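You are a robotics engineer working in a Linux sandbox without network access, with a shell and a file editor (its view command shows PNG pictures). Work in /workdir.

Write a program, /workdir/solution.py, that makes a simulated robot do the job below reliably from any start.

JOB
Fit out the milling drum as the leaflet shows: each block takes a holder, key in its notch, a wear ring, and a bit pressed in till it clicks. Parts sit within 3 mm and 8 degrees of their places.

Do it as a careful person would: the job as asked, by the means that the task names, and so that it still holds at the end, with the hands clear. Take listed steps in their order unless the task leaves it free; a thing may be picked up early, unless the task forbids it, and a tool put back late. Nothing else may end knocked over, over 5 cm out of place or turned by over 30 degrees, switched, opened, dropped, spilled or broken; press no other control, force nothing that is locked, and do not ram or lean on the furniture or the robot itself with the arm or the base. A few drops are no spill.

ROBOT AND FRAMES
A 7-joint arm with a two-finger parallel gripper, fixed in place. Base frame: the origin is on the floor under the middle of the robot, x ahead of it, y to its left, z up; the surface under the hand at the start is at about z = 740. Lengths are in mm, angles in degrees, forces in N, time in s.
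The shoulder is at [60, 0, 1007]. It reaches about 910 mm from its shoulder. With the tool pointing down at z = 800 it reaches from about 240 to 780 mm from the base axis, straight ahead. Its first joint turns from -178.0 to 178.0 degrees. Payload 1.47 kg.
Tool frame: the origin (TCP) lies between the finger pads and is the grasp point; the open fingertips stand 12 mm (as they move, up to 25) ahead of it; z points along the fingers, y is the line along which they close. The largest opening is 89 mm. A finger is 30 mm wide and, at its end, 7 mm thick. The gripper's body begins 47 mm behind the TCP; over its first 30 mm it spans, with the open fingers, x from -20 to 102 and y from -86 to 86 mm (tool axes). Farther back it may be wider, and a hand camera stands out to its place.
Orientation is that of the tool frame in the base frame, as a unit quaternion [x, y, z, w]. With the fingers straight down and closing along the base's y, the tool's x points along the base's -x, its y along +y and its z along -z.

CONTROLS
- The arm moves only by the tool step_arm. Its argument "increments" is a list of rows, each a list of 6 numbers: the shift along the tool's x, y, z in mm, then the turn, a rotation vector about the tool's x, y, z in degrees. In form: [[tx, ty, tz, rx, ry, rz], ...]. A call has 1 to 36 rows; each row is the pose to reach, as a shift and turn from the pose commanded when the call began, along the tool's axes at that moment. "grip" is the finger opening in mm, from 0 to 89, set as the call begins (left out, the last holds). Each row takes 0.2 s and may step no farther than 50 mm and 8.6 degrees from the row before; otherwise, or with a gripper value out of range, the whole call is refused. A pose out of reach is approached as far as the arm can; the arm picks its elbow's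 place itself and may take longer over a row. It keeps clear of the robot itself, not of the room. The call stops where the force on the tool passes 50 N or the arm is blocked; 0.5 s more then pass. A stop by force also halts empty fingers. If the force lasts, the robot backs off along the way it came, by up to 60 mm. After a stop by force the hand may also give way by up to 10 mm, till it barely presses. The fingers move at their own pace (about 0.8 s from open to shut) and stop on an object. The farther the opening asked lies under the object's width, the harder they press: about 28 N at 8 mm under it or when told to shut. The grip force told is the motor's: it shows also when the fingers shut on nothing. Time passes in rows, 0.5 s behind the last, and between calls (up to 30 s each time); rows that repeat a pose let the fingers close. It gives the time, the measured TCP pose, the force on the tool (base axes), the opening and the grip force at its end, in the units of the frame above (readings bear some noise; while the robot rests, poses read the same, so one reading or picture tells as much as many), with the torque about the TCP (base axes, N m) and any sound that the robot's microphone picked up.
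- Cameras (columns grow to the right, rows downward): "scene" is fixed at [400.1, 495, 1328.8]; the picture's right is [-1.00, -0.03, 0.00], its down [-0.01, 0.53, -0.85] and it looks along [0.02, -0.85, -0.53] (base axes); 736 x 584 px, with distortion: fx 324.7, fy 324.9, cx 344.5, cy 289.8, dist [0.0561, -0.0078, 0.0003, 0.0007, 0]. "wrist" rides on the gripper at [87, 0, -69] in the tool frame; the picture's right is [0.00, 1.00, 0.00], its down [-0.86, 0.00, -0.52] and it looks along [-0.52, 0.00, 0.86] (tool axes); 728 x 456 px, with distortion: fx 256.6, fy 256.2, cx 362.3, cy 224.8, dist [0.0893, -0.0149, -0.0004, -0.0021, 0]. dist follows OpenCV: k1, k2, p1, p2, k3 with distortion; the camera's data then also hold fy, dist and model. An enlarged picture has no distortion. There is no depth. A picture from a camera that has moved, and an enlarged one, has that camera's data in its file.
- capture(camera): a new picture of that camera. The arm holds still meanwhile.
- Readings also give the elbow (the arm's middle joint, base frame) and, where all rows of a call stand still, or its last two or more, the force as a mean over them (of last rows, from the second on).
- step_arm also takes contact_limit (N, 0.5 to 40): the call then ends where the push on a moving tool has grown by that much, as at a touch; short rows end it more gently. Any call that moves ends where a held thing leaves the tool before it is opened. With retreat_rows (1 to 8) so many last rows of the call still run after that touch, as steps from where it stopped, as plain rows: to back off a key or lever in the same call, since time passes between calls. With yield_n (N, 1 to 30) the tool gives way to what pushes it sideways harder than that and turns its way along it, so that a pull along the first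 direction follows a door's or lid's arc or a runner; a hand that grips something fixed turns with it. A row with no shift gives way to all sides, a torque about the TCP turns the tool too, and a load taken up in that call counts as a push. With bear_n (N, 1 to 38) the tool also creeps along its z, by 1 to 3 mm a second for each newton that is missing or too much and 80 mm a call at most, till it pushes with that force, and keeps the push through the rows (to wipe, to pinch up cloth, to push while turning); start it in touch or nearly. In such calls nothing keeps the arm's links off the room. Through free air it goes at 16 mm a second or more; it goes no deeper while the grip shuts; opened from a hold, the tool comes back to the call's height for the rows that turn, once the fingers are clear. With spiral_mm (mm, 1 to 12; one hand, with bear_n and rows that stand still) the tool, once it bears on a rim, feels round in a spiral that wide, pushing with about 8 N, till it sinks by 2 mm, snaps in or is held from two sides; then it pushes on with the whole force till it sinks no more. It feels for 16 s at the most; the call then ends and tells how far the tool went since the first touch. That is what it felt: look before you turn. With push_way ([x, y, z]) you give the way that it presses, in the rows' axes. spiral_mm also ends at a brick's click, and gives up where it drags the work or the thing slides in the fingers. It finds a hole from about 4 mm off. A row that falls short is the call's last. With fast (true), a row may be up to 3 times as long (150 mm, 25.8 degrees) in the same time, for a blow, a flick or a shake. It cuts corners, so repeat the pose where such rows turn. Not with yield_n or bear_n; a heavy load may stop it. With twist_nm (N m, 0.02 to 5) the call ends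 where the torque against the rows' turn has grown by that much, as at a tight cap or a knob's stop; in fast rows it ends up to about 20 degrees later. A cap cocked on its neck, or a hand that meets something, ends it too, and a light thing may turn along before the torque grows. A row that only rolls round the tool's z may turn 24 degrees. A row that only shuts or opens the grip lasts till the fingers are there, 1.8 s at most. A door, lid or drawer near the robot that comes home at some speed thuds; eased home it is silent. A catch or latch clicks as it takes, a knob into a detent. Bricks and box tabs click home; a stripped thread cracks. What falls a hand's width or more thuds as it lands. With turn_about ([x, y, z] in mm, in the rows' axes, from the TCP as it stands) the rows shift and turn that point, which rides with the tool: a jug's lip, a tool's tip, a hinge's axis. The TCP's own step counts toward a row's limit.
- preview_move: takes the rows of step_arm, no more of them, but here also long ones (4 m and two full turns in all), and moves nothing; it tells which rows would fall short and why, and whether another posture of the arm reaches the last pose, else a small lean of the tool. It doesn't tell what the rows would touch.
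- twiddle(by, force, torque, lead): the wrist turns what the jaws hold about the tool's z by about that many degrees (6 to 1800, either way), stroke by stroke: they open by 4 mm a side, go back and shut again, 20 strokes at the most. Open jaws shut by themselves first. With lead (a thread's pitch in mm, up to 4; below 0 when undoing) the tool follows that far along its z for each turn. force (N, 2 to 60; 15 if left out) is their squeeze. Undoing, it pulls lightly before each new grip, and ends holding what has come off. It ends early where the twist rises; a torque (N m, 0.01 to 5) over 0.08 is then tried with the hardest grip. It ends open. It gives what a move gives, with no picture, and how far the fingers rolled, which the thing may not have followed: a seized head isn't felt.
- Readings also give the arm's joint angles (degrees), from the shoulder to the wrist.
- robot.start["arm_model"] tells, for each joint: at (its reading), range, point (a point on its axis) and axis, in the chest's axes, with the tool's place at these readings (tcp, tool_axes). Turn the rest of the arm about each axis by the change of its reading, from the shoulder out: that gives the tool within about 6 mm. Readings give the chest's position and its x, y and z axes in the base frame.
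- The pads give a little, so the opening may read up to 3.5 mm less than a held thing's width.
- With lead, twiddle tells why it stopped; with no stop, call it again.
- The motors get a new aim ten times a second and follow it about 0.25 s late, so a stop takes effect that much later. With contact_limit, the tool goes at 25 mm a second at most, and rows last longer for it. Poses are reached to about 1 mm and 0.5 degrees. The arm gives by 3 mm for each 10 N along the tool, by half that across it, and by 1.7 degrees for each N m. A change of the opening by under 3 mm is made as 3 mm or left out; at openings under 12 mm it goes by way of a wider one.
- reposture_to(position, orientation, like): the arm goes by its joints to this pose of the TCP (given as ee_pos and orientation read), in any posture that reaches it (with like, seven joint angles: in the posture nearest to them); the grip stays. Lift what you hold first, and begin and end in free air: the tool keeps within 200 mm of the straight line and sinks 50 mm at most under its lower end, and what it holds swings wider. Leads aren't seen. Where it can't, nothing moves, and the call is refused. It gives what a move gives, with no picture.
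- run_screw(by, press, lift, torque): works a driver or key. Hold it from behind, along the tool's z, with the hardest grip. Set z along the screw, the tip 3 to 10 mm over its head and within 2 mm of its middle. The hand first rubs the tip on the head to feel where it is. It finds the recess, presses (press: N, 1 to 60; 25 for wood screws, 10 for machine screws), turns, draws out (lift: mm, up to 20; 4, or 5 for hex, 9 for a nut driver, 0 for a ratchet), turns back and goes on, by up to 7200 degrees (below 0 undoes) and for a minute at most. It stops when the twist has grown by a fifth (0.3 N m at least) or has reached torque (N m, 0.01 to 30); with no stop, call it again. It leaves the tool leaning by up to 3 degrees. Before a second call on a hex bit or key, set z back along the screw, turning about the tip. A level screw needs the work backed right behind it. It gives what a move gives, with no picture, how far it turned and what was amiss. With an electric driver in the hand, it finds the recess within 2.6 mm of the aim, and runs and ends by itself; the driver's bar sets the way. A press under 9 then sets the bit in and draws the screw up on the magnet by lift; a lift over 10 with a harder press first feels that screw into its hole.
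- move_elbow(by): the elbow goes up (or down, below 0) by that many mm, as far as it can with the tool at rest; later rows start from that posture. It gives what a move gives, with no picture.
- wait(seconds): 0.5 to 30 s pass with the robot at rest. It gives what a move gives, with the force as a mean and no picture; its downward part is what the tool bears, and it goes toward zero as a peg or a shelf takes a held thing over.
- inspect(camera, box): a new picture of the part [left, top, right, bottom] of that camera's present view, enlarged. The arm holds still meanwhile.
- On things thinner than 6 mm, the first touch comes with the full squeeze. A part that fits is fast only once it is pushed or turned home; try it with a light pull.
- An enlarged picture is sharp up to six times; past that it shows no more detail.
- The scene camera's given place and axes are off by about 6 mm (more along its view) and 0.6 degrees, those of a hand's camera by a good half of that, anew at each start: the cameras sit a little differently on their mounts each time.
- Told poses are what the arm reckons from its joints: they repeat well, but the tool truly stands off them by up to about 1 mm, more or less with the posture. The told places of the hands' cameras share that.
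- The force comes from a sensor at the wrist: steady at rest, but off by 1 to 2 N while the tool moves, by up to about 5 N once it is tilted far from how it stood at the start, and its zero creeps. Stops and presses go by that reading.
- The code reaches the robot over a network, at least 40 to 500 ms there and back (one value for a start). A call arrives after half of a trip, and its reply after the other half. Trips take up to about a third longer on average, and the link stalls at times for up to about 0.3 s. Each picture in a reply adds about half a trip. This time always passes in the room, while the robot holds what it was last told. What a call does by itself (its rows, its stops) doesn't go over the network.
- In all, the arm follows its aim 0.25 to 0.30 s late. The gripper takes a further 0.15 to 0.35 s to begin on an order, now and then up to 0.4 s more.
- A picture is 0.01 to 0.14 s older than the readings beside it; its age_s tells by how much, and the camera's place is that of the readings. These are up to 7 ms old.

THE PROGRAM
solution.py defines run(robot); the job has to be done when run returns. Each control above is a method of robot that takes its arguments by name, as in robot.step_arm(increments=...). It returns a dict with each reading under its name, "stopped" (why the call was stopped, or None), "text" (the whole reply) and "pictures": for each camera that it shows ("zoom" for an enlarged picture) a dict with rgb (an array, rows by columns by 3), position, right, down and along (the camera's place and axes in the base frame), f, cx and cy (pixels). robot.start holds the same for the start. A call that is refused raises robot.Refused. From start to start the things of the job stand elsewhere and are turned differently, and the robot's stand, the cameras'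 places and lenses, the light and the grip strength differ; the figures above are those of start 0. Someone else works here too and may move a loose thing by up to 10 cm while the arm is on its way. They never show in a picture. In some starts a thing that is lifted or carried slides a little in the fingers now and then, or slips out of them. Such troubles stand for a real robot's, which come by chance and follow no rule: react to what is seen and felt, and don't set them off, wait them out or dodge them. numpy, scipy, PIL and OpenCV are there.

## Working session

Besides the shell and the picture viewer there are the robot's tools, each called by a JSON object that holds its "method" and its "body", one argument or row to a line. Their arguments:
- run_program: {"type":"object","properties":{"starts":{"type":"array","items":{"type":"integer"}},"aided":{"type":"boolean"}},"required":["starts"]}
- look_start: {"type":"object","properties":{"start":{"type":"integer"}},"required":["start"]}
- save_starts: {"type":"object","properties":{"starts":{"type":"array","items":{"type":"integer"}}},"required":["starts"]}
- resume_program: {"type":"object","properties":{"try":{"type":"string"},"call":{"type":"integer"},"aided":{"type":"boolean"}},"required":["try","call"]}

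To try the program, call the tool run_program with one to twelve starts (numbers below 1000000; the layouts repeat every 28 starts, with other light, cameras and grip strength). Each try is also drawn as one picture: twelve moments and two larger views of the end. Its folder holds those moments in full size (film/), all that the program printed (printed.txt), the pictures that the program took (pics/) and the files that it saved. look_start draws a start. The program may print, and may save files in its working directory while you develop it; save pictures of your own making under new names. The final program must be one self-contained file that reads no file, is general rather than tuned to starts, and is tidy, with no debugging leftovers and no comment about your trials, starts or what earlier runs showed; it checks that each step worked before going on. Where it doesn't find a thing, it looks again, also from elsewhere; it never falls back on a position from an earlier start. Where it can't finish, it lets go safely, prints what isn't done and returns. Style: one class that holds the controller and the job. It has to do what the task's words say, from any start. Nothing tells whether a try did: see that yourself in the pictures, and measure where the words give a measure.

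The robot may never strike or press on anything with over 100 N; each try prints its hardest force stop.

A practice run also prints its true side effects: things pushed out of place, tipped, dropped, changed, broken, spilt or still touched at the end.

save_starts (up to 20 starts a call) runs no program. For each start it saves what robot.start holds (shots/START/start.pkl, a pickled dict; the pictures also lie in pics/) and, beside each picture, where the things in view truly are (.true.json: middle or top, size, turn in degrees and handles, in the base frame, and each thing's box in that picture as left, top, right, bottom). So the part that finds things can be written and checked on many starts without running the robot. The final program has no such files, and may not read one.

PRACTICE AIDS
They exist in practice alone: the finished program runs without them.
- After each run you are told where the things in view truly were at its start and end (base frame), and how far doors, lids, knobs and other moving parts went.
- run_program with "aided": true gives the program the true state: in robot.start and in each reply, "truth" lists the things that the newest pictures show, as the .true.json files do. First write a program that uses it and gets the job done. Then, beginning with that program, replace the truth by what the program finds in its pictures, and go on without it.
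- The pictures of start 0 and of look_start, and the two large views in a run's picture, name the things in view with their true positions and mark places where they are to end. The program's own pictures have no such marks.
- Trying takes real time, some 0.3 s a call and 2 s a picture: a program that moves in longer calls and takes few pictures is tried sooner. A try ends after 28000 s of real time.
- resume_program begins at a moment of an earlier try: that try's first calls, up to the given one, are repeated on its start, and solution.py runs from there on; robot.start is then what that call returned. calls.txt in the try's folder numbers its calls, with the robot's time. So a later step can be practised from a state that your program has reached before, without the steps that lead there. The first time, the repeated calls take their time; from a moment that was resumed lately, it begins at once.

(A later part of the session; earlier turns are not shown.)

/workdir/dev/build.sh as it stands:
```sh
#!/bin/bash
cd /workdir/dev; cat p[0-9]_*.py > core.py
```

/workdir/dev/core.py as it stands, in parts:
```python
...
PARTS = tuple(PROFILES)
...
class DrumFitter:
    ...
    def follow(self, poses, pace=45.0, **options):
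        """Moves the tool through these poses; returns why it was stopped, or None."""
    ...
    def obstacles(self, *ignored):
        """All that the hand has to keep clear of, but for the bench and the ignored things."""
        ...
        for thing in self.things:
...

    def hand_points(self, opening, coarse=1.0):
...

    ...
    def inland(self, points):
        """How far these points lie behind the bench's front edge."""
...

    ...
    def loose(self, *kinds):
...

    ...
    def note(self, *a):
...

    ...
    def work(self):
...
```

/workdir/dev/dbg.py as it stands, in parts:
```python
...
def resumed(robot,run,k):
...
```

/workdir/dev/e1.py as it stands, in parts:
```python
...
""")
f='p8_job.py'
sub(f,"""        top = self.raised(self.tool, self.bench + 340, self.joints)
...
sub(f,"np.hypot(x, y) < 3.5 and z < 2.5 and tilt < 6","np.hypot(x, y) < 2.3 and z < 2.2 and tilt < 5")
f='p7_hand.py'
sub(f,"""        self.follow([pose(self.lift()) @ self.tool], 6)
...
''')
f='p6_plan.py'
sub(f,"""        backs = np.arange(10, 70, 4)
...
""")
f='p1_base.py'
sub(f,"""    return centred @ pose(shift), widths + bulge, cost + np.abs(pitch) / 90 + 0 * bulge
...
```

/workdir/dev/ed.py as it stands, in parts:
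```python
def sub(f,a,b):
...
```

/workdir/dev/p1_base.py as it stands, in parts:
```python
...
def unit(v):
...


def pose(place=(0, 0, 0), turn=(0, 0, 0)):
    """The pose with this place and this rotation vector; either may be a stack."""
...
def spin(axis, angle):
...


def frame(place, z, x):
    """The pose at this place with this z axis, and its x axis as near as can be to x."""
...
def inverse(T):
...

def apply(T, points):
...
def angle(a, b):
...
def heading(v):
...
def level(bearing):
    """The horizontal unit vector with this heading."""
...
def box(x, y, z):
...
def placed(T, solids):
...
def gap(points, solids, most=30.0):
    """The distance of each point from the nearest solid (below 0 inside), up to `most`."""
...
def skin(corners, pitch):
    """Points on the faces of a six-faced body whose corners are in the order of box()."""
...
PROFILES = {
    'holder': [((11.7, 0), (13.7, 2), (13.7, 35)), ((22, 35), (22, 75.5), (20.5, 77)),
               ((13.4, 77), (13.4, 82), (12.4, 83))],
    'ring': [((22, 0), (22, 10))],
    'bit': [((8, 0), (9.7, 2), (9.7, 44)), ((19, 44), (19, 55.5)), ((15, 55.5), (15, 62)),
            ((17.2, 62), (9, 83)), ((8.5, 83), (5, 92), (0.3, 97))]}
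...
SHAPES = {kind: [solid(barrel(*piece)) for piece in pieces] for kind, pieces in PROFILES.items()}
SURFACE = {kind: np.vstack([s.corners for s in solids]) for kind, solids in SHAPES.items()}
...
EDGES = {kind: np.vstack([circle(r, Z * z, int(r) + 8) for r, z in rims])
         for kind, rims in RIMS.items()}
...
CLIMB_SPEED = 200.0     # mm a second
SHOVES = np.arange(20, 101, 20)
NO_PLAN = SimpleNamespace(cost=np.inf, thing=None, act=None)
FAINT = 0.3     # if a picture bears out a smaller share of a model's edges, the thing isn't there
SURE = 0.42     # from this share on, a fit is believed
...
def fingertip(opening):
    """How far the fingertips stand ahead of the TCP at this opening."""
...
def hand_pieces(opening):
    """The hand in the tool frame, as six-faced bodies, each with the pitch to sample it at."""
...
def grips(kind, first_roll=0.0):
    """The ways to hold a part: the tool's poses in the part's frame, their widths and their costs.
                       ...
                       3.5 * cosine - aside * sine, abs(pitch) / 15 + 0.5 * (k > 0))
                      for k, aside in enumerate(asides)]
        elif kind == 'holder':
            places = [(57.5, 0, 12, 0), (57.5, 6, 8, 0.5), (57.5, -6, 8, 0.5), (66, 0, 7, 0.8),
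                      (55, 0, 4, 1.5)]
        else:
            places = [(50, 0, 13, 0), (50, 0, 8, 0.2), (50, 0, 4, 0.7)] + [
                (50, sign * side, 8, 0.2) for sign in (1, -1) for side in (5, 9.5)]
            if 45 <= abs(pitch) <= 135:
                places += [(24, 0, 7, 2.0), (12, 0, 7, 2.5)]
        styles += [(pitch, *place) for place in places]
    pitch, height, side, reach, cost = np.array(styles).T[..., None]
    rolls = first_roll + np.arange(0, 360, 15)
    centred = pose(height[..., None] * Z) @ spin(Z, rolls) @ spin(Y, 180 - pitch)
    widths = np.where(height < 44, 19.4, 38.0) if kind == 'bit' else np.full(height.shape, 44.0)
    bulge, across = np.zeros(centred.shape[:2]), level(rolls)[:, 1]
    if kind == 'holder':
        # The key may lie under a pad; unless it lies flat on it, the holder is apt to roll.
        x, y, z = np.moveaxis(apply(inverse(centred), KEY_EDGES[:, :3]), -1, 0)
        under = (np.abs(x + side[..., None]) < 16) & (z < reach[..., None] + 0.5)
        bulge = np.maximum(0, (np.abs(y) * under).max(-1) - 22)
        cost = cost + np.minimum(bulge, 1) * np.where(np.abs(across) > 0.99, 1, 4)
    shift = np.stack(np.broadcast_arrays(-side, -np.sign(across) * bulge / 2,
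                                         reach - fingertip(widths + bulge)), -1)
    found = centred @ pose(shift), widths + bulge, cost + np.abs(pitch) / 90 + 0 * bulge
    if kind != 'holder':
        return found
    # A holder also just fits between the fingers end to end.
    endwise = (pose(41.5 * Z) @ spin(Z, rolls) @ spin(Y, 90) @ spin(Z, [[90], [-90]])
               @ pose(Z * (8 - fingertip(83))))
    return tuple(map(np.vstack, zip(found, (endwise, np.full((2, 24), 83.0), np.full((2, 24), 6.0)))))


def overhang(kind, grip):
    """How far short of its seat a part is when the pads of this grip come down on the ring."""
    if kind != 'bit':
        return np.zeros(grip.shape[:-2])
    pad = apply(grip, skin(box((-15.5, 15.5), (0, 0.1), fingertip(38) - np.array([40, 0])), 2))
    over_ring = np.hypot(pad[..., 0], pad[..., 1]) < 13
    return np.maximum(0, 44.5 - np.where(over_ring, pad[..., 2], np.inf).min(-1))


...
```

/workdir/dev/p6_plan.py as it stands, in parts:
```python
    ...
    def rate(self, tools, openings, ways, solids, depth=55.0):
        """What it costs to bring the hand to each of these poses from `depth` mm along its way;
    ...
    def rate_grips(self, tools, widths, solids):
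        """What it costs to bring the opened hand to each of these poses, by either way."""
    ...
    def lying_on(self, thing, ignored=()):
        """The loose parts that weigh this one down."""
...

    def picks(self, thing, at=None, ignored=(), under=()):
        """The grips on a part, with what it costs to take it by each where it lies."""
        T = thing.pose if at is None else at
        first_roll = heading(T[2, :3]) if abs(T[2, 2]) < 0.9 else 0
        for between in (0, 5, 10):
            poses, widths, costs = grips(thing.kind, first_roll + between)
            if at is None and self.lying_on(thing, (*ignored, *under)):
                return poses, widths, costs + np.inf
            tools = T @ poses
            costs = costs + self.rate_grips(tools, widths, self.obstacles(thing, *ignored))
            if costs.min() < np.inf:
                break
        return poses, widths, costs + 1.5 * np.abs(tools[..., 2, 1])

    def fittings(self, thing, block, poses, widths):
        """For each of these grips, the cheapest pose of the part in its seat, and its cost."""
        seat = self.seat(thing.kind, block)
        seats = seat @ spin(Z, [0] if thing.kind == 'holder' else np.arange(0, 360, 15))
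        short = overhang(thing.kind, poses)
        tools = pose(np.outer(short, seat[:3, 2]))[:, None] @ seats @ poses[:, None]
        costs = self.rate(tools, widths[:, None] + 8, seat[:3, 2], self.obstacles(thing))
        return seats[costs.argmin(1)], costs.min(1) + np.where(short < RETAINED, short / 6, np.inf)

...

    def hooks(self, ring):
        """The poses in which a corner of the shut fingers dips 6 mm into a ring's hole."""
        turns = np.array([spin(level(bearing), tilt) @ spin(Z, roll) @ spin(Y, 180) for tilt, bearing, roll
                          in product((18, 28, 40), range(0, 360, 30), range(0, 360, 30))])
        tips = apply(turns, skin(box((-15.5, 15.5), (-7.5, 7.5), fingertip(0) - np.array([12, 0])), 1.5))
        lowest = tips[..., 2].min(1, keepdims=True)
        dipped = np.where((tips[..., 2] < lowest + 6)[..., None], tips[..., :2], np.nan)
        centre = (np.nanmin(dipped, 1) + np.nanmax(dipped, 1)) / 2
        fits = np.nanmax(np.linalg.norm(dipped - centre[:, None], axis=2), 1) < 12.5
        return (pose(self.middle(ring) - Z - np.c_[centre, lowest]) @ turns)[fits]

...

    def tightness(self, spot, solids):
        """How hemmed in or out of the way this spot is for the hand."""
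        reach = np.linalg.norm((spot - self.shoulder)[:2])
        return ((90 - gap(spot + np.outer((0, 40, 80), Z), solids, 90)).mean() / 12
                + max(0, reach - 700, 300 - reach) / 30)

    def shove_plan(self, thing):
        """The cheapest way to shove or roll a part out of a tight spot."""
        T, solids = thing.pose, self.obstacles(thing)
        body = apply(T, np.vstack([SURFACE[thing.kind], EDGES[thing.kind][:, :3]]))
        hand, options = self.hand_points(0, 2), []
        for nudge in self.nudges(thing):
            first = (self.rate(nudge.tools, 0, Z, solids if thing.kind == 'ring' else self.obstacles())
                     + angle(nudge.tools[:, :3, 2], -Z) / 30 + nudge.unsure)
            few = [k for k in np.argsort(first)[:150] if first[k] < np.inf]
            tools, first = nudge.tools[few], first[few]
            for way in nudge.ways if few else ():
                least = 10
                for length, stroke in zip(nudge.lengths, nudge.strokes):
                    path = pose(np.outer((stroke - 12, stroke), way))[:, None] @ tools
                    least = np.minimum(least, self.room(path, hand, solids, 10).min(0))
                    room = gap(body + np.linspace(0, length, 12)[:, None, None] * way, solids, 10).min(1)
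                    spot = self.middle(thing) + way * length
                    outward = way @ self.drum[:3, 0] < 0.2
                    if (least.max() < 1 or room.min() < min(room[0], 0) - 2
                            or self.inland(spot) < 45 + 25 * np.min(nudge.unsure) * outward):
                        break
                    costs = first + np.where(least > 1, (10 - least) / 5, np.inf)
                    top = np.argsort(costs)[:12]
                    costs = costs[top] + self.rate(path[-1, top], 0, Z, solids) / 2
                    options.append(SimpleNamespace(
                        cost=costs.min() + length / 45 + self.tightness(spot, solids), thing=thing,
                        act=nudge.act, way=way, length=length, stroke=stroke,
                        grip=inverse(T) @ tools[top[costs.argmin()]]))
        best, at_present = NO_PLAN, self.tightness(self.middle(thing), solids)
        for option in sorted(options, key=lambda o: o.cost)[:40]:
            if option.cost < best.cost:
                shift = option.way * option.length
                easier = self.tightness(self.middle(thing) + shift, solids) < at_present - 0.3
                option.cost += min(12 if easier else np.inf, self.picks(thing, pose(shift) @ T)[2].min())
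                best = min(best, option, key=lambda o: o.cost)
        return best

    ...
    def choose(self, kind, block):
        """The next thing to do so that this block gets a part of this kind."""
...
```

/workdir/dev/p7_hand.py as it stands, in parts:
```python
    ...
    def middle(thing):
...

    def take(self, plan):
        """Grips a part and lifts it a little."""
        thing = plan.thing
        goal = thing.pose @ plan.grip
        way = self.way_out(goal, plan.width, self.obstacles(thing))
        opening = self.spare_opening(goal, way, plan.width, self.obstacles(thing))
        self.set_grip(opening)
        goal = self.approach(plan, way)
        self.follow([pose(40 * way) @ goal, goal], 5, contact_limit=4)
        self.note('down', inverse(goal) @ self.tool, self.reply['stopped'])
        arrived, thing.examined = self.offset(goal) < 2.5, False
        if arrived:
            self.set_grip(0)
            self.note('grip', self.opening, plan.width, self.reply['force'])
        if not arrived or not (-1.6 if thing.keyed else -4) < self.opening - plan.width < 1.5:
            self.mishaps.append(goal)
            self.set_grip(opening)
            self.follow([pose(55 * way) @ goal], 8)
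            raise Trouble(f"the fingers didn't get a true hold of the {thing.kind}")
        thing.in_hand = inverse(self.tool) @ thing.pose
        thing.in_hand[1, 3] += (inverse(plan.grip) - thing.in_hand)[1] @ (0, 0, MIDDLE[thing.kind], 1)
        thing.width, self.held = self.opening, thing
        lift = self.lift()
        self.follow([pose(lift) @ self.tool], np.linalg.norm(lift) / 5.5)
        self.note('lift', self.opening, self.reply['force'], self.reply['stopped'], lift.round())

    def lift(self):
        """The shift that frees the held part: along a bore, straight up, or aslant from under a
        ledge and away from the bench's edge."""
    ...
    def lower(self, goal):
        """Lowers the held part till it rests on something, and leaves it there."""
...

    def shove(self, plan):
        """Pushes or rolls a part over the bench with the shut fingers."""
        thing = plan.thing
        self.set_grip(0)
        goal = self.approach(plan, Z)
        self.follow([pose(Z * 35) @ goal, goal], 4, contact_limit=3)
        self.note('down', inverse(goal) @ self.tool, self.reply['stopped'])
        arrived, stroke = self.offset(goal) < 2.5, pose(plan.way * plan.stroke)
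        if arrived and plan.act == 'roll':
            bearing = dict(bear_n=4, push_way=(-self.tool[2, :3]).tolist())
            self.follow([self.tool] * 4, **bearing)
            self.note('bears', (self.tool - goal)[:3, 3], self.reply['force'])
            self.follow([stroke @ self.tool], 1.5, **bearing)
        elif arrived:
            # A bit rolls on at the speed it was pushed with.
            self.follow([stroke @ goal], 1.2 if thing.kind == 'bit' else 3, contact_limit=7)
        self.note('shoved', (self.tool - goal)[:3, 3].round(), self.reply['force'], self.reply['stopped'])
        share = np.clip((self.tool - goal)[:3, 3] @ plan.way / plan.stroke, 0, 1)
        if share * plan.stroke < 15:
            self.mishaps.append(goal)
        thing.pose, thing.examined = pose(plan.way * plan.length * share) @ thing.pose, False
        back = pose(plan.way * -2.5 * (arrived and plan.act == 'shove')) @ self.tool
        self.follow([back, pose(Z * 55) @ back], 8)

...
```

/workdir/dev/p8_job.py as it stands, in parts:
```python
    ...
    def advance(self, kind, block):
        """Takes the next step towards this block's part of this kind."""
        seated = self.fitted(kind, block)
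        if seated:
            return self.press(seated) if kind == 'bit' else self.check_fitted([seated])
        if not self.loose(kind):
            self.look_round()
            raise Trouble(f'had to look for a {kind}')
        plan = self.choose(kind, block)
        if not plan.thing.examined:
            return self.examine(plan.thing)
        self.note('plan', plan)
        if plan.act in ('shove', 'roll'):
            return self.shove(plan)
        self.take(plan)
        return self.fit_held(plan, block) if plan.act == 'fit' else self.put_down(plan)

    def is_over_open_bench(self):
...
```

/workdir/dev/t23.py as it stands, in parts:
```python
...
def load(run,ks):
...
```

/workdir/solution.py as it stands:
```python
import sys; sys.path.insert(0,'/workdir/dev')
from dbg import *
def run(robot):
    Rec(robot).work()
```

```bash
cd /workdir/dev; cat ed.py; mkdir -p old040; cp p[0-9]_*.py old040/; cat > e2.py <<'E'
from ed import *
sub('p1_base.py',"""            if 45 <= abs(pitch) <= 135:
                places += [(24, 0, 7, 2.0), (12, 0, 7, 2.5)]
""","")
sub('p1_base.py',"""    widths = np.where(height < 44, 19.4, 38.0) if kind == 'bit' else np.full(height.shape, 44.0)
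    bulge, across""","""    width = 38.0 if kind == 'bit' else 44.0
    bulge, across""")
sub('p1_base.py',"reach - fingertip(widths + bulge)), -1)","reach - fingertip(width + bulge)), -1)")
sub('p1_base.py',"found = centred @ pose(shift), widths + bulge,","found = centred @ pose(shift), width + bulge,")
sub('p1_base.py','''def overhang(kind, grip):''','''def shank_grips(kind, first_roll):
    """Like grips, for holding a part by its shank with the very fingertips."""
    width = 2 * PROFILES[kind][0][-1][0]
    pitch, height, side = box(range(-165, 181, 15), (6, 16, 26), (-9, 0, 9)).T[..., None]
    poses = (pose(height[..., None] * Z) @ spin(Z, first_roll + np.arange(0, 360, 10))
             @ spin(Y, 180 - pitch) @ pose(Z * (4 - fingertip(width)) - side[..., None] * X))
    widths = np.full(poses.shape[:2], width)
    return poses, widths, (55 - height) / 12 + 0 * widths


def overhang(kind, grip):''')
between('p6_plan.py','    def picks(self','    def fittings(self','''    def shank_picks(self, thing, T, solids):
        """Like picks, for the grips on a part's shank."""
        poses, widths, costs = shank_grips(thing.kind, heading(T[2, :3]))
        head = placed(T, SHAPES[thing.kind][1:] + SHAPES['key'] * thing.keyed)
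        return poses, widths, costs + self.rate_grips(T @ poses, widths, solids + head)

    def picks(self, thing, at=None, ignored=(), under=()):
        """The grips on a part, with what it costs to take it by each where it lies."""
        T, solids = thing.pose if at is None else at, self.obstacles(thing, *ignored)
        first_roll = heading(T[2, :3]) if abs(T[2, 2]) < 0.9 else 0
        for between in (0, 5, 10):
            poses, widths, costs = grips(thing.kind, first_roll + between)
            if at is None and self.lying_on(thing, (*ignored, *under)):
                return poses, widths, costs + np.inf
            tools = T @ poses
            costs = costs + self.rate_grips(tools, widths, solids) + 1.5 * np.abs(tools[..., 2, 1])
            if costs.min() < np.inf:
                return poses, widths, costs
        # A holder is too heavy to be lifted by its shank.
        return self.shank_picks(thing, T, solids) if thing.kind == 'bit' else (poses, widths, costs)

''')
between('p6_plan.py','    def hooks(self','    def tightness(self','''    def nudge(self, act, tools, solids, ways, lengths=SHOVES, strokes=SHOVES + 5, unsure=0):
        """A way to move a part with the shut fingers: their poses and the costs of these, the
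        directions, how far part and fingers go, and how far the part may stray."""
        costs = self.rate(tools, 0, Z, solids) + angle(tools[:, :3, 2], -Z) / 30 + unsure
        return SimpleNamespace(act=act, tools=tools, costs=costs, width=0, ways=ways,
                               lengths=lengths, strokes=strokes, stray=25 * np.min(unsure))

    def hooking(self, ring):
        """The ways to shove a ring with a corner of the shut fingers, dipped 6 mm into its hole."""
        tilt, bearing, roll = box((18, 28, 40), range(0, 360, 30), range(0, 360, 30)).T
        turns = pose(turn=level(bearing) * tilt[:, None]) @ spin(Z, roll) @ spin(Y, 180)
        tips = apply(turns, skin(box((-15.5, 15.5), (-7.5, 7.5), fingertip(0) - np.r_[12, 0]), 1.5))
        lowest = tips[..., 2].min(1, keepdims=True)
        dipped = np.where((tips[..., 2] < lowest + 6)[..., None], tips[..., :2], np.nan)
        centre = (np.nanmin(dipped, 1) + np.nanmax(dipped, 1)) / 2
        fits = np.nanmax(np.linalg.norm(dipped - centre[:, None], axis=2), 1) < 12.5
        tools = pose(self.middle(ring) - Z - np.c_[centre, lowest]) @ turns
        return [self.nudge('shove', tools[fits], self.obstacles(ring), COMPASS)]

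    def rolling(self, bit):
        """The ways to roll a lying bit aside, with an edge of the shut fingertips on its collar."""
        top, side = apply(bit.pose, 50 * Z) + 21 * Z, unit(np.cross(Z, bit.pose[:3, 2]))
        leans = np.arange(-40, 41, 10)
        local = spin(Z, [[0], [180]]) @ spin(X, leans) @ pose(
            -7.5 * np.outer(np.sign(leans), Y) - Z * fingertip(0))
        return [self.nudge('roll', frame(top - lead * way, -Z, way) @ local.reshape(-1, 4, 4),
                           self.obstacles(), [way], [lead + 12], [2 * lead + 24])
                for way in (side, -side) for lead in (12, 6, 0)]

    def pushing(self, thing):
        """The ways to push a lying part with the shut fingers, lengthwise or sideways."""
        T, is_bit = thing.pose, thing.kind == 'bit'
        radius, shank = PROFILES[thing.kind][0][-1]
        length, axis = PROFILES[thing.kind][-1][-1][1], unit(T[:3, 2] * (1, 1, 0))
        own = placed(T, SHAPES[thing.kind] + SHAPES['key'] * thing.keyed)
        fingers = np.vstack([skin(c, 6) for c, _ in hand_pieces(0)[:8:4]])
        leans = np.arange(-36, 37, 12)
        aside, roll, *lean = np.array(list(product((-6, 0, 6), range(0, 360, 30), leans, leans))).T
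        local = (pose(np.outer(aside, Y), np.c_[lean[0], lean[1], 0 * roll]) @ spin(Z, roll)
                 @ pose(-Z * fingertip(0)))
        backs, out = np.arange(10, 70, 4), (T[:3, 3] - self.shoulder) * (1, 1, 0)
        down = unit(out) * np.clip((np.linalg.norm(out) - 650) / 200, 0, 1) - Z
        # Where along the part, how far over its axis, at what angle to it, and how unsure that is.
        touches = [(0, -6, 0, 0), (shank, radius + 2.5, 0, 1), (length, -4, 180, 6 * is_bit)] + [
            (along, up, turn, unsure + 3 * is_bit) for turn in (90, -90)
            for along, up, unsure in ((50, -10, 2), (10, -5, 4), (length - 8, -4, 4))]
        hand, found = self.hand_points(0, 3), []
        for along, up, turn, unsure in touches:
            spot, way = apply(T, Z * along) + Z * up, level(heading(axis) + turn)
            tools = frame(spot, down, way) @ local
            tools = pose(np.outer(spot[2] - apply(tools, fingers)[..., 2].min(1), Z)) @ tools
            fine = self.room(pose(-14 * way) @ tools, hand, self.obstacles(thing), 5) > -2
            if fine.any():
                path = pose(-np.outer(backs, way))[:, None] @ tools[fine]
                clear = gap(apply(path, fingers), own, 5).min(-1) > 4
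                starts = path[clear.argmax(0), np.arange(fine.sum())]
                bites = gap(apply(pose(15 * way) @ starts, fingers), own, 5).min(-1) < -3
                costs = (unsure + np.abs(aside) / 10 + 1.5 * (roll % 90 > 0))[fine]
                ways = level(heading(way) + np.r_[-1, 0, 1] * (15 if turn % 180 else 5))
                found.append(self.nudge('shove', starts, self.obstacles(), ways,
                                        unsure=np.where(bites, costs, np.inf)))
        return found

    def towing(self, thing):
        """The ways to pull a lying part along by its shank."""
        poses, widths, costs = self.shank_picks(thing, thing.pose, self.obstacles(thing))
        return [SimpleNamespace(act='tow', tools=thing.pose @ poses.reshape(-1, 4, 4), ways=COMPASS,
                                costs=costs.ravel() - 4, width=widths.max(), lengths=SHOVES,
                                strokes=SHOVES, stray=0)]

    def nudges(self, thing):
        """The ways to move a ring or a lying part without lifting it."""
        lying = abs(thing.pose[2, 2]) < 0.8
        if self.lying_on(thing) or lying == (thing.kind == 'ring'):
            return []
        if thing.kind == 'ring':
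            return self.hooking(thing)
        rolls = thing.kind == 'bit' and abs(thing.pose[2, 2]) < 0.2
        return self.pushing(thing) + self.towing(thing) + (self.rolling(thing) if rolls else [])

''')
between('p6_plan.py','    def shove_plan(self','        best, at_present = NO_PLAN','''    def shove_plan(self, thing):
        """The cheapest way to shove, roll or tow a part out of a tight spot."""
        T, solids = thing.pose, self.obstacles(thing)
        body = apply(T, np.vstack([SURFACE[thing.kind], EDGES[thing.kind][:, :3]]))
        options = []
        for nudge in self.nudges(thing):
            few = [k for k in np.argsort(nudge.costs)[:150] if nudge.costs[k] < np.inf]
            tools, opening = nudge.tools[few], nudge.width and nudge.width + 8
            hand = self.hand_points(opening, 2)
            for way in nudge.ways if few else ():
                least, outward = 10, way @ self.drum[:3, 0] < 0.2
                for length, stroke in zip(nudge.lengths, nudge.strokes):
                    path = pose(np.outer((stroke - 12, stroke), way))[:, None] @ tools
                    least = np.minimum(least, self.room(path, hand, solids, 10).min(0))
                    swept = body + np.linspace(0, length, 12)[:, None, None] * way
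                    room, spot = gap(swept, solids, 10).min(1), self.middle(thing) + way * length
                    if (least.max() < 1 or room.min() < min(room[0], 0) - 2
                            or self.inland(spot) < 45 + nudge.stray * outward):
                        break
                    costs = nudge.costs[few] + np.where(least > 1, (10 - least) / 5, np.inf)
                    top = np.argsort(costs)[:12]
                    costs = costs[top] + self.rate(path[-1, top], opening, Z, solids) / 2
                    options.append(SimpleNamespace(
                        cost=costs.min() + length / 45 + self.tightness(spot, solids), thing=thing,
                        act=nudge.act, way=way, length=length, stroke=stroke, width=nudge.width,
                        grip=inverse(T) @ tools[top[costs.argmin()]]))
''')
sub('p1_base.py',"SHOVES = np.arange(20, 101, 20)\n","SHOVES = np.arange(20, 101, 20)\nCOMPASS = level(np.arange(0, 360, 20))\n")
sub('p7_hand.py','''    def take(self, plan):
        """Grips a part and lifts it a little."""''','''    def grasp(self, plan):
        """Grips a part where it lies."""''')
sub('p7_hand.py','''        thing.width, self.held = self.opening, thing
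        lift = self.lift()
''','''        thing.width, self.held = self.opening, thing

    def take(self, plan):
        """Grips a part and lifts it a little."""
        self.grasp(plan)
        lift = self.lift()
''')
sub('p7_hand.py','''    def shove(self, plan):''','''    def tow(self, plan):
        """Pulls a part over the bench by its shank."""
        self.grasp(plan)
        self.follow([pose(2 * Z) @ self.tool], 2)
        self.follow([pose(plan.way * plan.length) @ self.tool], 3, contact_limit=12)
        self.note('towed', self.opening, self.reply['force'], self.reply['stopped'])
        self.lower(pose(-2 * Z) @ self.tool)

    def shove(self, plan):''')
sub('p8_job.py',"""            return self.shove(plan)
""","""            return self.shove(plan)
        if plan.act == 'tow':
            return self.tow(plan)
""")
E
python3 e2.py && ./build.sh; cat > t74.py <<'E'
from t23 import *
for run,v,kind in (('040_start122',121,'bit'),('040_start117',50,'holder'),('040_start117',62,'holder'),('040_start117',98,'holder')):
  J,vs=load(run,[v]); t=J.loose(kind)[0]; t.examined=True; t.keyed=kind=='holder'
  for k in range(4):
    t0=time.time()
    try: p=J.choose(kind,3)
    except Trouble as e: print(e); break
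    print(run,v,p.act,round(p.cost,1),getattr(p,'way',0),getattr(p,'length',0),p.width,(t.pose@p.grip)[:3,2],round(time.time()-t0))
    if p.act in('fit','shift'): break
    t.pose=pose(p.way*p.length)@t.pose
E
python3 t74.py
```

```text
def sub(f,a,b):
    s=open(f).read(); assert s.count(a)>=1,(f,a); open(f,'w').write(s.replace(a,b,1))
def between(f,a,b,new):
    s=open(f).read(); i=s.index(a); j=s.index(b,i); open(f,'w').write(s[:i]+new+s[j:])
040_start122 121 shift 11.8 0 0 19.4 [ 0.4   0.28 -0.87] 4
040_start117 50 shove 23.4 [-1.    0.09  0.  ] 100 0 [ 0.53  0.56 -0.64] 16
040_start117 50 shift 16.6 0 0 83.0 [-0.    0.64 -0.77] 2
040_start117 62 shove 22.6 [-0.95  0.31  0.  ] 100 0 [ 0.5   0.53 -0.68] 19
040_start117 62 shift 19.1 0 0 83.0 [ 0.28  0.65 -0.71] 2
040_start117 98 tow 16.7 [-0.94 -0.34  0.  ] 60 27.4 [-0.09  0.71 -0.7 ] 31
040_start117 98 shift 17.2 0 0 49.13049713516799 [-0.09  0.71 -0.7 ] 2
```

```bash
cd /workdir/dev; cat dbg.py; cat res.sh; cat s.py; ls ../runs/040_start117 | head -20; ls ../runs/040_start117 | grep -v '^v' | head -50; grep -n "" ../runs/040_start117/log.txt 2>/dev/null | sed -n 1,140p | cut -c1-220
```

```text
import sys, pickle, time, os, copy
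sys.path.insert(0,'/workdir/dev')
from core import *
np.set_printoptions(suppress=True,precision=2,linewidth=170)
class Count:
    def __init__(s,r,n=0): s.r=r; s.start=r.start; s.Refused=r.Refused; s.n=n
    def __getattr__(s,k):
        f=getattr(s.r,k)
        def g(**a):
            s.n+=1; return f(**a)
        return g
def fmt(x):
    if isinstance(x,np.ndarray) and x.shape==(4,4): return f'{x[:3,3].round(1)}{turn_of(x).round(1)}'
    if isinstance(x,(float,np.floating)): return f'{x:.2f}'
    if isinstance(x,SimpleNamespace):
        d=-x.grip[2,:3]; t=x.thing
        return f"{x.act} {t.kind} at {t.pose[:3,3].round()} tilt {angle(t.pose[:3,2],Z):.0f} cost {x.cost:.1f} pitch {np.degrees(np.arctan2(d[0],d[2])):.0f} "+(f"w{x.width:.0f} goal {x.goal[:3,3].round()} {x.goal[2,2]:.1f}" if x.act not in('shove','roll') else f"{(x.way*x.length).round()}")
    return str(x)[:60]
class Rec(DrumFitter):
    nview=0; quiet=('try',)
    def __init__(s,robot,state=None):
        if state is None: super().__init__(Count(robot))
        else:
            s.__dict__.update(pickle.load(open(state,'rb'))); s.robot=Count(robot,s.calls); s.read(robot.start)
    def checkpoint(s,tag=''):
        s.calls=s.robot.n; d={k:v for k,v in s.__dict__.items() if k not in('robot','reply')}
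        s.log(f'== state {s.calls} {tag} t={s.reply["t"]:.0f}')
    def note(s,*a):
        s.log(f'[{s.robot.n} v{s.nview}]',*map(fmt,a))
    def log(s,*a):
        with open('log.txt','a') as f: print(*a,file=f)
    def recover(s,t):
        s.log(f'[{s.robot.n} v{s.nview}] !!!',t,apply(inverse(s.drum),s.tool[:3,3]).round()); super().recover(t)
    def read(s,r):
        if r.get('heard') and hasattr(s,'drum'): s.log(f'[{s.robot.n}] heard',r['heard'])
        if r.get('stopped') and 'as much as was asked' not in r['stopped']: s.log(f'[{s.robot.n}] STOP',r['stopped'][:110])
        return super().read(r)
    def show(s,v,P):
        im=getattr(v,'drawn',None)
        if im is None: im=v.drawn=v.rgb.copy()
        for u in s.pixels(v.camera,v.lens,P[:,:3]):
            if abs(u).max()<2000: cv2.circle(im,(int(u[0]*16),int(u[1]*16)),16,(255,0,255),-1,cv2.LINE_AA,4)
        cv2.imwrite(f'show{v.n:03d}.png',im[...,::-1])
    def view(s,picture,on_hand=True):
        v=super().view(picture,on_hand)
        s.nview+=1; v.n=s.nview
        ok,buf=cv2.imencode('.png',picture['rgb'])
        pickle.dump(dict(pic={k:x for k,x in picture.items() if k!='rgb'},png=buf,tool=s.tool,opening=s.opening,mount=s.mount,drum=s.drum,on_hand=on_hand,
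            things=[SimpleNamespace(**{k:x for k,x in vars(t).items() if k!='views'}) for t in s.things],held=[t is s.held for t in s.things]),open(f'v{s.nview:03d}.pkl','wb'))
        return v
    def take_stock(s):
        if s.drum is None: super().take_stock()
    def route(s,goal,like,floor):
        way=super().route(goal,like,floor)
        if way is None: pickle.dump((goal,like,floor,{k:v for k,v in s.__dict__.items() if k not in('robot','reply')}),open(f'noway{s.robot.n:03d}.pkl','wb'))
        return way
def resumed(robot,run,k):
    d=pickle.load(open(f'/workdir/runs/{run}/v{k:03d}.pkl','rb')); n=int(run.split('start')[1])
    first=pickle.load(open(f'/workdir/shots/{n if os.path.exists(f"/workdir/shots/{n}") else n%28}/start.pkl','rb'))
    now=robot.start
    class R:
        start=dict(first,**{a:b for a,b in now.items() if a!='pictures'}); Refused=robot.Refused
        def __getattr__(s,k): return getattr(robot,k)
    J=Rec(R()); J.mount=d['mount']; J.drum=d['drum']; J.bench=J.drum[2,3]; J.things=d['things']
    J.held=next((t for t,h in zip(J.things,d['held']) if h),None)
    return J
class Drop(Rec):
    """recovery test: opens the fingers part of the way through some carries"""
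    armed=False; left=5
    def take(s,plan):
        if not hasattr(s,'rng'): s.rng=np.random.default_rng(int(abs(s.drum[:3,3].sum())*1000))
        super().take(plan); s.armed=s.left>0 and s.rng.random()<0.33
    def swing(s,joints):
        if s.held is None or not s.armed: return super().swing(joints)
        s.armed=False; s.left-=1
        path=s.forward(np.linspace(s.joints,joints,13)[1:])[0]; k=s.rng.integers(0,7)
        if k: s.follow(path[:k])
        thing,s.held=s.held,None
        s.follow(path[k:k+4],grip=float(min(89,s.opening+8)))
        thing.pose=s.tool@thing.in_hand
        raise Lost(f'the {thing.kind} slipped out (test)',thing)
#!/bin/bash
# res.sh RUN state : solution.py resumes from that checkpoint
cat > /workdir/solution.py <<F
import sys; sys.path.insert(0,'/workdir/dev')
from dbg import *
def run(robot):
    J=Rec(robot,'/workdir/runs/$1/state$2.pkl'); ${3:-pass}
    J.work()
F
"""anomaly summary: s.py RUN [start ...]"""
import sys,glob,re
import numpy as np
def nums(x): return [float(v) for v in re.findall(r'-?\d+\.?\d*',x)]
for d in sorted(glob.glob(f'/workdir/runs/{sys.argv[1]}_start*'),key=lambda d:int(d.split('start')[1])):
    if sys.argv[2:] and d.split('start')[1] not in sys.argv[2:]: continue
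    print('#',d.split('/')[-1]); plan=plan0=''; st=''
    for l in open(d+'/log.txt'):
        l=re.sub(r'\[ +','[',re.sub(r' +',' ',l.rstrip())); w=l.split('] ',1)[-1]; n=nums(w); bad=False
        if l.startswith('=='): st=l.split()[2]; continue
        k=w.split()[0]
        if k=='plan': plan=plan0=l; bad=not w.startswith('plan fit') or float(re.search(r'cost (\S+)',w)[1])>7
        elif k in('try','carry','seated'): bad=False
        elif k=='found': bad=any(n)
        elif k=='refit': bad=n[0]<0.45 or abs(np.array(n[1:4])).max()>3
        elif k=='key': bad=len(n)==2 and (n[0]<15 or n[1]>10)
        elif k=='down': bad='None' not in w
        elif k=='grip': bad=abs(n[0]-n[1])>1.5
        elif k=='lift': bad='None' not in w or np.hypot(n[1],n[2])>4
        elif w.startswith('in hand'): bad=n[0]<0.6 or abs(np.array(n[1:])).max()>5
        elif k=='seat': bad=n[0]<0.5 or abs(np.array(n[1:4])).max()>2
        elif k=='in': bad=not(-3<n[2]<3.5 or 'bit' in plan0 and n[2]<28)
        elif k=='push': bad=False
        elif k=='bear': bad=n[0]>25
        elif k=='heard': bad=w!='heard snap'
        elif k=='press': bad=False
        elif k=='check': bad=n[1]<0.6 or abs(np.array(n[2:5])).max()>1.8
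        elif k=='lowered': bad=abs(n[2])>6 or 'None' in w
        elif k=='on': bad=n[2]>3
        elif k=='notch': bad=n[1]<5
        else: bad=True
        if bad:
            if plan and plan!=l: print('   (',st,plan[:110],')')
            print(l[:150]); plan=''
calls.txt
film
film.png
log.txt
pics
printed.txt
show022.png
show029.png
show036.png
show127.png
show129.png
show134.png
show139.png
show144.png
show146.png
show148.png
show153.png
show162.png
show164.png
show173.png
calls.txt
film
film.png
log.txt
pics
printed.txt
show022.png
show029.png
show036.png
show127.png
show129.png
show134.png
show139.png
show144.png
show146.png
show148.png
show153.png
show162.png
show164.png
show173.png
show175.png
show180.png
show181.png
show186.png
show188.png
show190.png
solution.py
1:[36 v16] try bit 0.72 [582. 161. 759.]
2:[36 v16] try bit 0.69 [605. 223. 760.]
3:[36 v16] try bit 0.69 [228. -38. 758.]
4:[36 v16] try bit 0.72 [296. -84. 758.]
5:[36 v16] try holder 0.73 [311. 459. 790.]
6:[36 v16] try holder 0.66 [263. 669. 790.]
7:[36 v16] try holder 0.67 [436. 548. 800.]
8:[36 v16] try holder 0.60 [404. 800. 790.]
9:[36 v16] try ring 0.91 [450. -60. 745.]
10:[36 v16] try ring 0.91 [343. 109. 745.]
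11:[36 v16] try ring 0.90 [260.  53. 745.]
12:[36 v16] try ring 0.91 [349. -51. 744.]
13:[36 v16] found [0, 0, 0]
14:== state 36 holder 0 t=52
15:[47 v19] refit holder 0.72 [-1.2 -0.7 -0. ][-0.6  0.4 -0. ]
16:[51 v20] refit holder 0.67 [-0.  0.  0.][-0. -0. -0.]
17:[51 v20] key 21.95 0.00
18:[51 v20] refit holder 0.72 [-0.   0.1  0.1][ 0.  -0.   0.5]
19:== state 51 holder 0 t=90
20:[51 v20] plan fit holder at [311. 458. 740.] tilt 0 cost 1.0 pitch 15 w44 goal [515. 230. 814.] 1.0
21:[57 v21] refit holder 0.70 [-0.1 -0.3  0.1][-0.  -0.  -0.1]
22:[58 v21] down [-0.  -0.4 -0.3][-0.   0.1  0.2] None
23:[59 v21] grip 44.00 44.00 [-0.2, -1.2, 2.6]
24:[60 v21] lift 44.00 [-0.4, -0.9, -5.8] None [ 0.  0. 30.]
25:[60 v21] carry [[-134.0, 108.0, 99.0], [-134.0, 108.0, 197.0], [-14.0, -101
26:[63 v21] climbed [-0.3  0.2  0. ][0. 0. 0.] [-3.0, 0.0, 3.0, 0.0, 1.0, -0.0, -1.0]
27:[64 v22] in hand 0.63 [0.6 0.1 0.1][ 0.1  0.1 -0.1]
28:[64 v22] seat 0.84 [-0.1  0.5  0. ][-0. -0. -0.] 61
29:[66 v22] in [-0.9  0.2 -0.2][-0.1  0.3  0. ] [-2.5, -3.0, -0.5]
30:[69 v23] refit holder 0.73 [-0.  -0.2 -0.1][ 0.1  0.1 -0. ]
31:== state 69 holder 1 t=127
32:[82 v26] refit holder 0.71 [-0.4 -1.4  0.6][-0.8 -0.4  0. ]
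33:[86 v27] refit holder 0.64 [ 0.  0. -0.][-0.  0. -0.]
34:[86 v27] key 31.06 0.00
35:[86 v27] refit holder 0.72 [0.1 0.2 0. ][ 0.1  0.  -0.5]
36:== state 86 holder 1 t=151
37:[86 v27] plan fit holder at [437. 547. 750.] tilt 0 cost 2.1 pitch 0 w49 goal [484. 310. 828.] 0.9
38:[91 v28] refit holder 0.81 [ 0.1  0.2 -0.4][ 0.1 -0.   0. ]
39:[92 v28] down [-0.2 -1.3  1.3][ 0.1 -0.2  0.1] None
40:[93 v28] grip 48.80 49.00 [0.2, 0.2, -0.2]
41:[94 v28] lift 48.80 [0.0, -0.1, -5.8] None [ 0.  0. 30.]
42:[94 v28] carry [[-8.0, 203.0, 111.0], [-8.0, 203.0, 164.0], [177.0, 47.0, 1
43:[97 v28] climbed [ 0.4 -0.9 -0.5][ 0.3  0.3 -0.2] [-0.0, -0.0, -0.0, 0.0, 1.0, 0.0, -1.0]
44:[98 v29] in hand 0.74 [0.4 0.3 0.5][ 0.  -0.2  0.4]
45:[98 v29] seat 0.85 [-0.   0.4  0.1][-0.  0. -0.] 49
46:[100 v29] in [ 0.4  0.2 -0.1][0.2 0.1 0. ] [-0.6, -1.3, -5.4]
47:[103 v30] refit holder 0.81 [-0.2  0.1 -0.2][ 0.1 -0.1  0. ]
48:== state 103 holder 2 t=183
49:[117 v33] refit holder 0.70 [-2.  -1.1  0.4][-0.4  0.5 -0. ]
50:[119 v34] refit holder 0.69 [-0. -0.  0.][ 0. -0.  0.]
51:[119 v34] key 48.11 0.00
52:[119 v34] refit holder 0.73 [-0.2 -0.1  0.1][-0.1  0.1 -0.8]
53:== state 119 holder 2 t=204
54:[119 v34] plan fit holder at [263. 667. 740.] tilt 0 cost 0.6 pitch 0 w44 goal [452. 390. 839.] 0.9
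55:[124 v35] refit holder 0.67 [ 0.4 -0.2  0.1][0.1 0.1 0. ]
56:[125 v35] down [-0.7 -0.2 -0. ][-0.1  0.2  0.1] None
57:[126 v35] grip 44.00 44.00 [-0.2, -0.2, -0.1]
58:[127 v35] lift 44.00 [-0.5, -0.2, -5.6] None [ 64. -63.  30.]
59:[127 v35] carry [[-115.0, 254.0, 100.0], [-115.0, 254.0, 128.0], [-84.0, 227
60:[130 v35] climbed [ 0.2 -0.3 -1.1][-0.2 -0.1  0.3] [-6.0, 0.0, 6.0, -0.0, 0.0, 1.0, 0.0]
61:[131 v36] in hand 0.62 [ 0.9 -0.5 -0.8][ 0.1 -0.2 -0. ]
62:[131 v36] seat 0.87 [0.4 0.1 0.1][ 0.  0. -0.] 61
63:[133 v36] in [ 0.3 -0.  -0. ][-0.   0.   0.2] [-1.7, -1.9, -6.1]
64:[136 v37] refit holder 0.75 [ 0.5  0.3 -0.1][-0.1  0.  -0. ]
65:== state 136 holder 3 t=236
66:[148 v40] refit holder 0.69 [-1.8  0.7 -0.1][0.8 0.6 0. ]
67:[153 v41] refit holder 0.63 [ 0.  0. -0.][-0.  0. -0.]
68:[153 v41] key 38.04 0.00
69:[153 v41] refit holder 0.70 [ 0.1 -0.  -0.1][-0.1 -0.  -0.8]
70:== state 153 holder 3 t=260
71:[153 v41] plan fit holder at [404. 799. 740.] tilt 0 cost 4.7 pitch 45 w44 goal [419. 470. 847.] 0.8
72:[159 v42] refit holder 0.15 [ 0.1 -0.  -0.1][0. 0. 0.]
73:[159 v42] !!! the holder isn't where it was [-35. 436. 133.]
74:[169 v46] try holder 0.59 [449. 782. 761.]
75:[169 v46] found [0, 0, 0]
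76:== state 169 holder 3 t=282
77:[183 v49] refit holder 0.67 [-0.6  0.1  0.5][0.7 0.1 0. ]
78:[184 v50] refit holder 0.70 [ 0. -0. -0.][0. 0. 0.]
79:[184 v50] key 32.97 0.00
80:[184 v50] refit holder 0.74 [ 0.  -0.1 -0. ][ 0.  -0.  -0.9]
81:== state 184 holder 3 t=320
82:[184 v50] plan shove holder at [499. 781. 762.] tilt 90 cost 23.4 pitch -0 [-100.    9.    0.]
83:[188 v51] refit holder 0.70 [ 0.1 -0.   0.2][-0.  -0.1  0. ]
84:[189 v51] down [ 0.6 -0.3 -0.3][ 0.   0.1 -0.1] None
85:[190 v51] shoved [-104.   10.   -0.] [0.7, -0.4, 2.2] None
86:== state 191 holder 3 t=359
87:[205 v54] refit holder 0.10 [3.3 3.9 0.6][ 1.1 -0.7  0. ]
88:[205 v54] second thoughts 0.15 [ 6.  45.  38.2][  18.9   95.3 -139.7]
89:[205 v54] !!! the holder isn't where it was [-155.  423.  102.]
90:[214 v58] try holder 0.62 [405. 797. 762.]
91:[214 v58] found [0, 0, 0]
92:== state 214 holder 3 t=392
93:[228 v61] refit holder 0.72 [ 0.   1.4 -0. ][1.2 0.1 0. ]
94:[229 v62] refit holder 0.69 [ 0. -0. -0.][0. 0. 0.]
95:[229 v62] key 67.11 0.00
96:[229 v62] refit holder 0.81 [0.1 0.1 0. ][0.1 0.  1. ]
97:== state 229 holder 3 t=433
98:[229 v62] plan shove holder at [451. 777. 762.] tilt 90 cost 22.5 pitch 0 [-95.  31.   0.]
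99:[233 v63] refit holder 0.70 [ 0.  -0.1  0.2][0.1 0.  0. ]
100:[234 v63] down [ 0.6  0.4 -0.4][0.1 0.  0.1] None
101:[235 v63] shoved [-100.   33.   -1.] [0.8, -0.8, 2.3] None
102:== state 236 holder 3 t=478
103:[247 v66] refit holder 0.04 [1.3 1.4 1. ][-2.1  1.7  0. ]
104:[247 v66] second thoughts 0.08 [12.4 45.4 24.2][-17.  -85.6 152.7]
105:[247 v66] !!! the holder isn't where it was [-165.  448.  114.]
106:[256 v70] try holder 0.63 [398. 803. 761.]
107:[256 v70] found [0, 0, 0]
108:== state 256 holder 3 t=507
109:[270 v73] refit holder 0.72 [-1.   0.2 -0.2][ 0.7 -0.  -0. ]
110:[274 v74] refit holder 0.69 [ 0. -0.  0.][0. 0. 0.]
111:[274 v74] key 63.75 0.00
112:[274 v74] refit holder 0.79 [ 0.1 -0.   0. ][-0.  -0.  -0.6]
113:== state 274 holder 3 t=558
114:[274 v74] plan shove holder at [441. 777. 762.] tilt 90 cost 23.4 pitch -81 [-91.  42.   0.]
115:[279 v75] refit holder 0.74 [-0.2  0.  -0.2][-0.1 -0.1  0. ]
116:[280 v75] down [ 0.  -0.2 -0.6][-0.1 -0.1  0.1] None
117:[281 v75] shoved [-96.  44.  -0.] [0.4, -0.4, 1.8] None
118:== state 282 holder 3 t=603
119:[293 v78] refit holder 0.09 [-3.  -2.5  1.8][-3.   3.2 -0. ]
120:[293 v78] second thoughts 0.11 [-8.6  1.3  5.5][  3.9   0.8 179.8]
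121:[293 v78] !!! the holder isn't where it was [-283.  370.   77.]
122:[303 v82] try holder 0.62 [377. 817. 763.]
123:[303 v82] found [0, 0, 0]
124:== state 303 holder 3 t=633
125:[313 v85] refit holder 0.72 [-0.7  1.3 -0.1][ 0.2  0.3 -0. ]
126:[316 v86] refit holder 0.63 [-0.  0.  0.][-0. -0. -0.]
127:[316 v86] key 49.57 0.00
128:[316 v86] refit holder 0.74 [0.1 0.1 0.1][-0.1 -0.2  0.4]
129:== state 316 holder 3 t=675
130:[316 v86] plan shove holder at [413. 783. 762.] tilt 90 cost 24.7 pitch 3 [-32.  25.   0.]
131:[319 v87] refit holder 0.73 [0.2 0.  0.5][0.  0.1 0. ]
132:[320 v87] down [0.1 1.4 0.6][-0.1 -0.1  0. ] None
133:[321 v87] shoved [-36.  28.  -0.] [1.5, -2.2, 2.5] None
134:== state 322 holder 3 t=710
135:[333 v90] refit holder 0.13 [ 0.8 -0.2 -0.5][ 0.2 -2.   0. ]
136:[333 v90] second thoughts 0.31 [ 15.2 -11.1  -1.8][  33.    -9.8 -164.2]
137:[333 v90] !!! the holder isn't where it was [-250.  375.   77.]
138:[343 v94] try holder 0.66 [359. 842. 762.]
139:[343 v94] found [0, 0, 0]
140:== state 343 holder 3 t=767
```

```bash
cd /workdir/dev; sed -i "s/x.act not in('shove','roll')/x.act not in('shove','roll','tow')/" dbg.py; cat > ../solution.py <<'E'
import sys; sys.path.insert(0,'/workdir/dev')
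from dbg import *
def run(robot):
    J=resumed(robot,'040_start117',98)
    for t in J.loose(*PARTS): t.examined=False
    J.work()
E
sed -n 340,346p ../runs/040_start117/calls.txt | cut -c1-150; grep -n "slipped\|no way" ../runs/040_start122/log.txt | head -4
```

```text
340 765.2 s reposture_to
341 765.4 s inspect
342 767.3 s reposture_to
343 767.5 s inspect
344 788.7 s reposture_to
345 790.7 s reposture_to
346 791.9 s step_arm
159:[330 v79] !!! the ring slipped out of the fingers [ 139. -154.   58.]
245:[475 v105] !!! the bit slipped out of the fingers [-125.  -14.  110.]
287:[556 v121] !!! found no way to take a bit [-203.   42.  118.]
293:[573 v127] !!! found no way to take a bit [-204.   43.  117.]
```

{"method": "resume_program", "body": {
  "try": "040_start117",
  "call": 343
}}

```text
start 117: the program ran to its end; ended at 1938 s after 676 calls; force stops 0; side effects: none; picture: runs/041_start117/film.png
truly, at the start (base frame, mm): bit holder middle [434.0, 547.0, 791.0], turned -93.0 degrees; wear ring middle [342.0, 109.0, 745.0], turned 5.0 degrees; bit holder middle [405.0, 797.0, 781.0], turned 45.0 degrees; wear ring middle [260.0, 52.0, 745.0], turned 72.0 degrees; bit holder middle [308.0, 458.0, 781.0], turned -98.0 degrees; wear ring middle [349.0, -52.0, 745.0], turned -59.0 degrees; bit holder middle [260.0, 668.0, 781.0], turned -105.0 degrees; wear ring middle [449.0, -60.0, 745.0], turned -48.0 degrees; cutter bit middle [291.0, -89.0, 759.0], turned 46.0 degrees; cutter bit middle [581.0, 154.0, 759.0], turned 86.0 degrees; cutter bit middle [229.0, -45.0, 759.0], turned 92.0 degrees; cutter bit middle [598.0, 223.0, 759.0], turned -8.0 degrees; bit block middle [505.0, 59.0, 760.0], turned -83.0 degrees
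truly, at the end (base frame, mm): bit holder middle [466.0, 310.0, 865.0], turned -89.0 degrees; wear ring middle [372.0, 470.0, 914.0], turned -138.0 degrees; bit holder middle [393.0, 470.0, 879.0], turned -89.0 degrees; wear ring middle [412.0, 390.0, 911.0], turned 58.0 degrees; bit holder middle [501.0, 230.0, 853.0], turned -91.0 degrees; wear ring middle [452.0, 310.0, 904.0], turned -103.0 degrees; bit holder middle [430.0, 390.0, 874.0], turned -90.0 degrees; wear ring middle [492.0, 230.0, 892.0], turned -40.0 degrees; cutter bit middle [449.0, 310.0, 913.0], turned -49.0 degrees; cutter bit middle [490.0, 231.0, 902.0], turned -77.0 degrees; cutter bit middle [408.0, 390.0, 920.0], turned 24.0 degrees; cutter bit middle [367.0, 470.0, 922.0], turned 1.0 degrees; bit block middle [505.0, 59.0, 760.0], turned -83.0 degrees; leaflet middle [777.0, 307.0, 873.0], turned -92.0 degrees
Setback: the ring slipped out of the fingers.
Setback: the ring slipped out of the fingers.
Setback: the ring slipped out of the fingers.
Setback: the ring slipped out of the fingers.
Setback: the ring slipped out of the fingers.
Setback: the bit slipped out of the fingers.
The drum is fitted out.
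```

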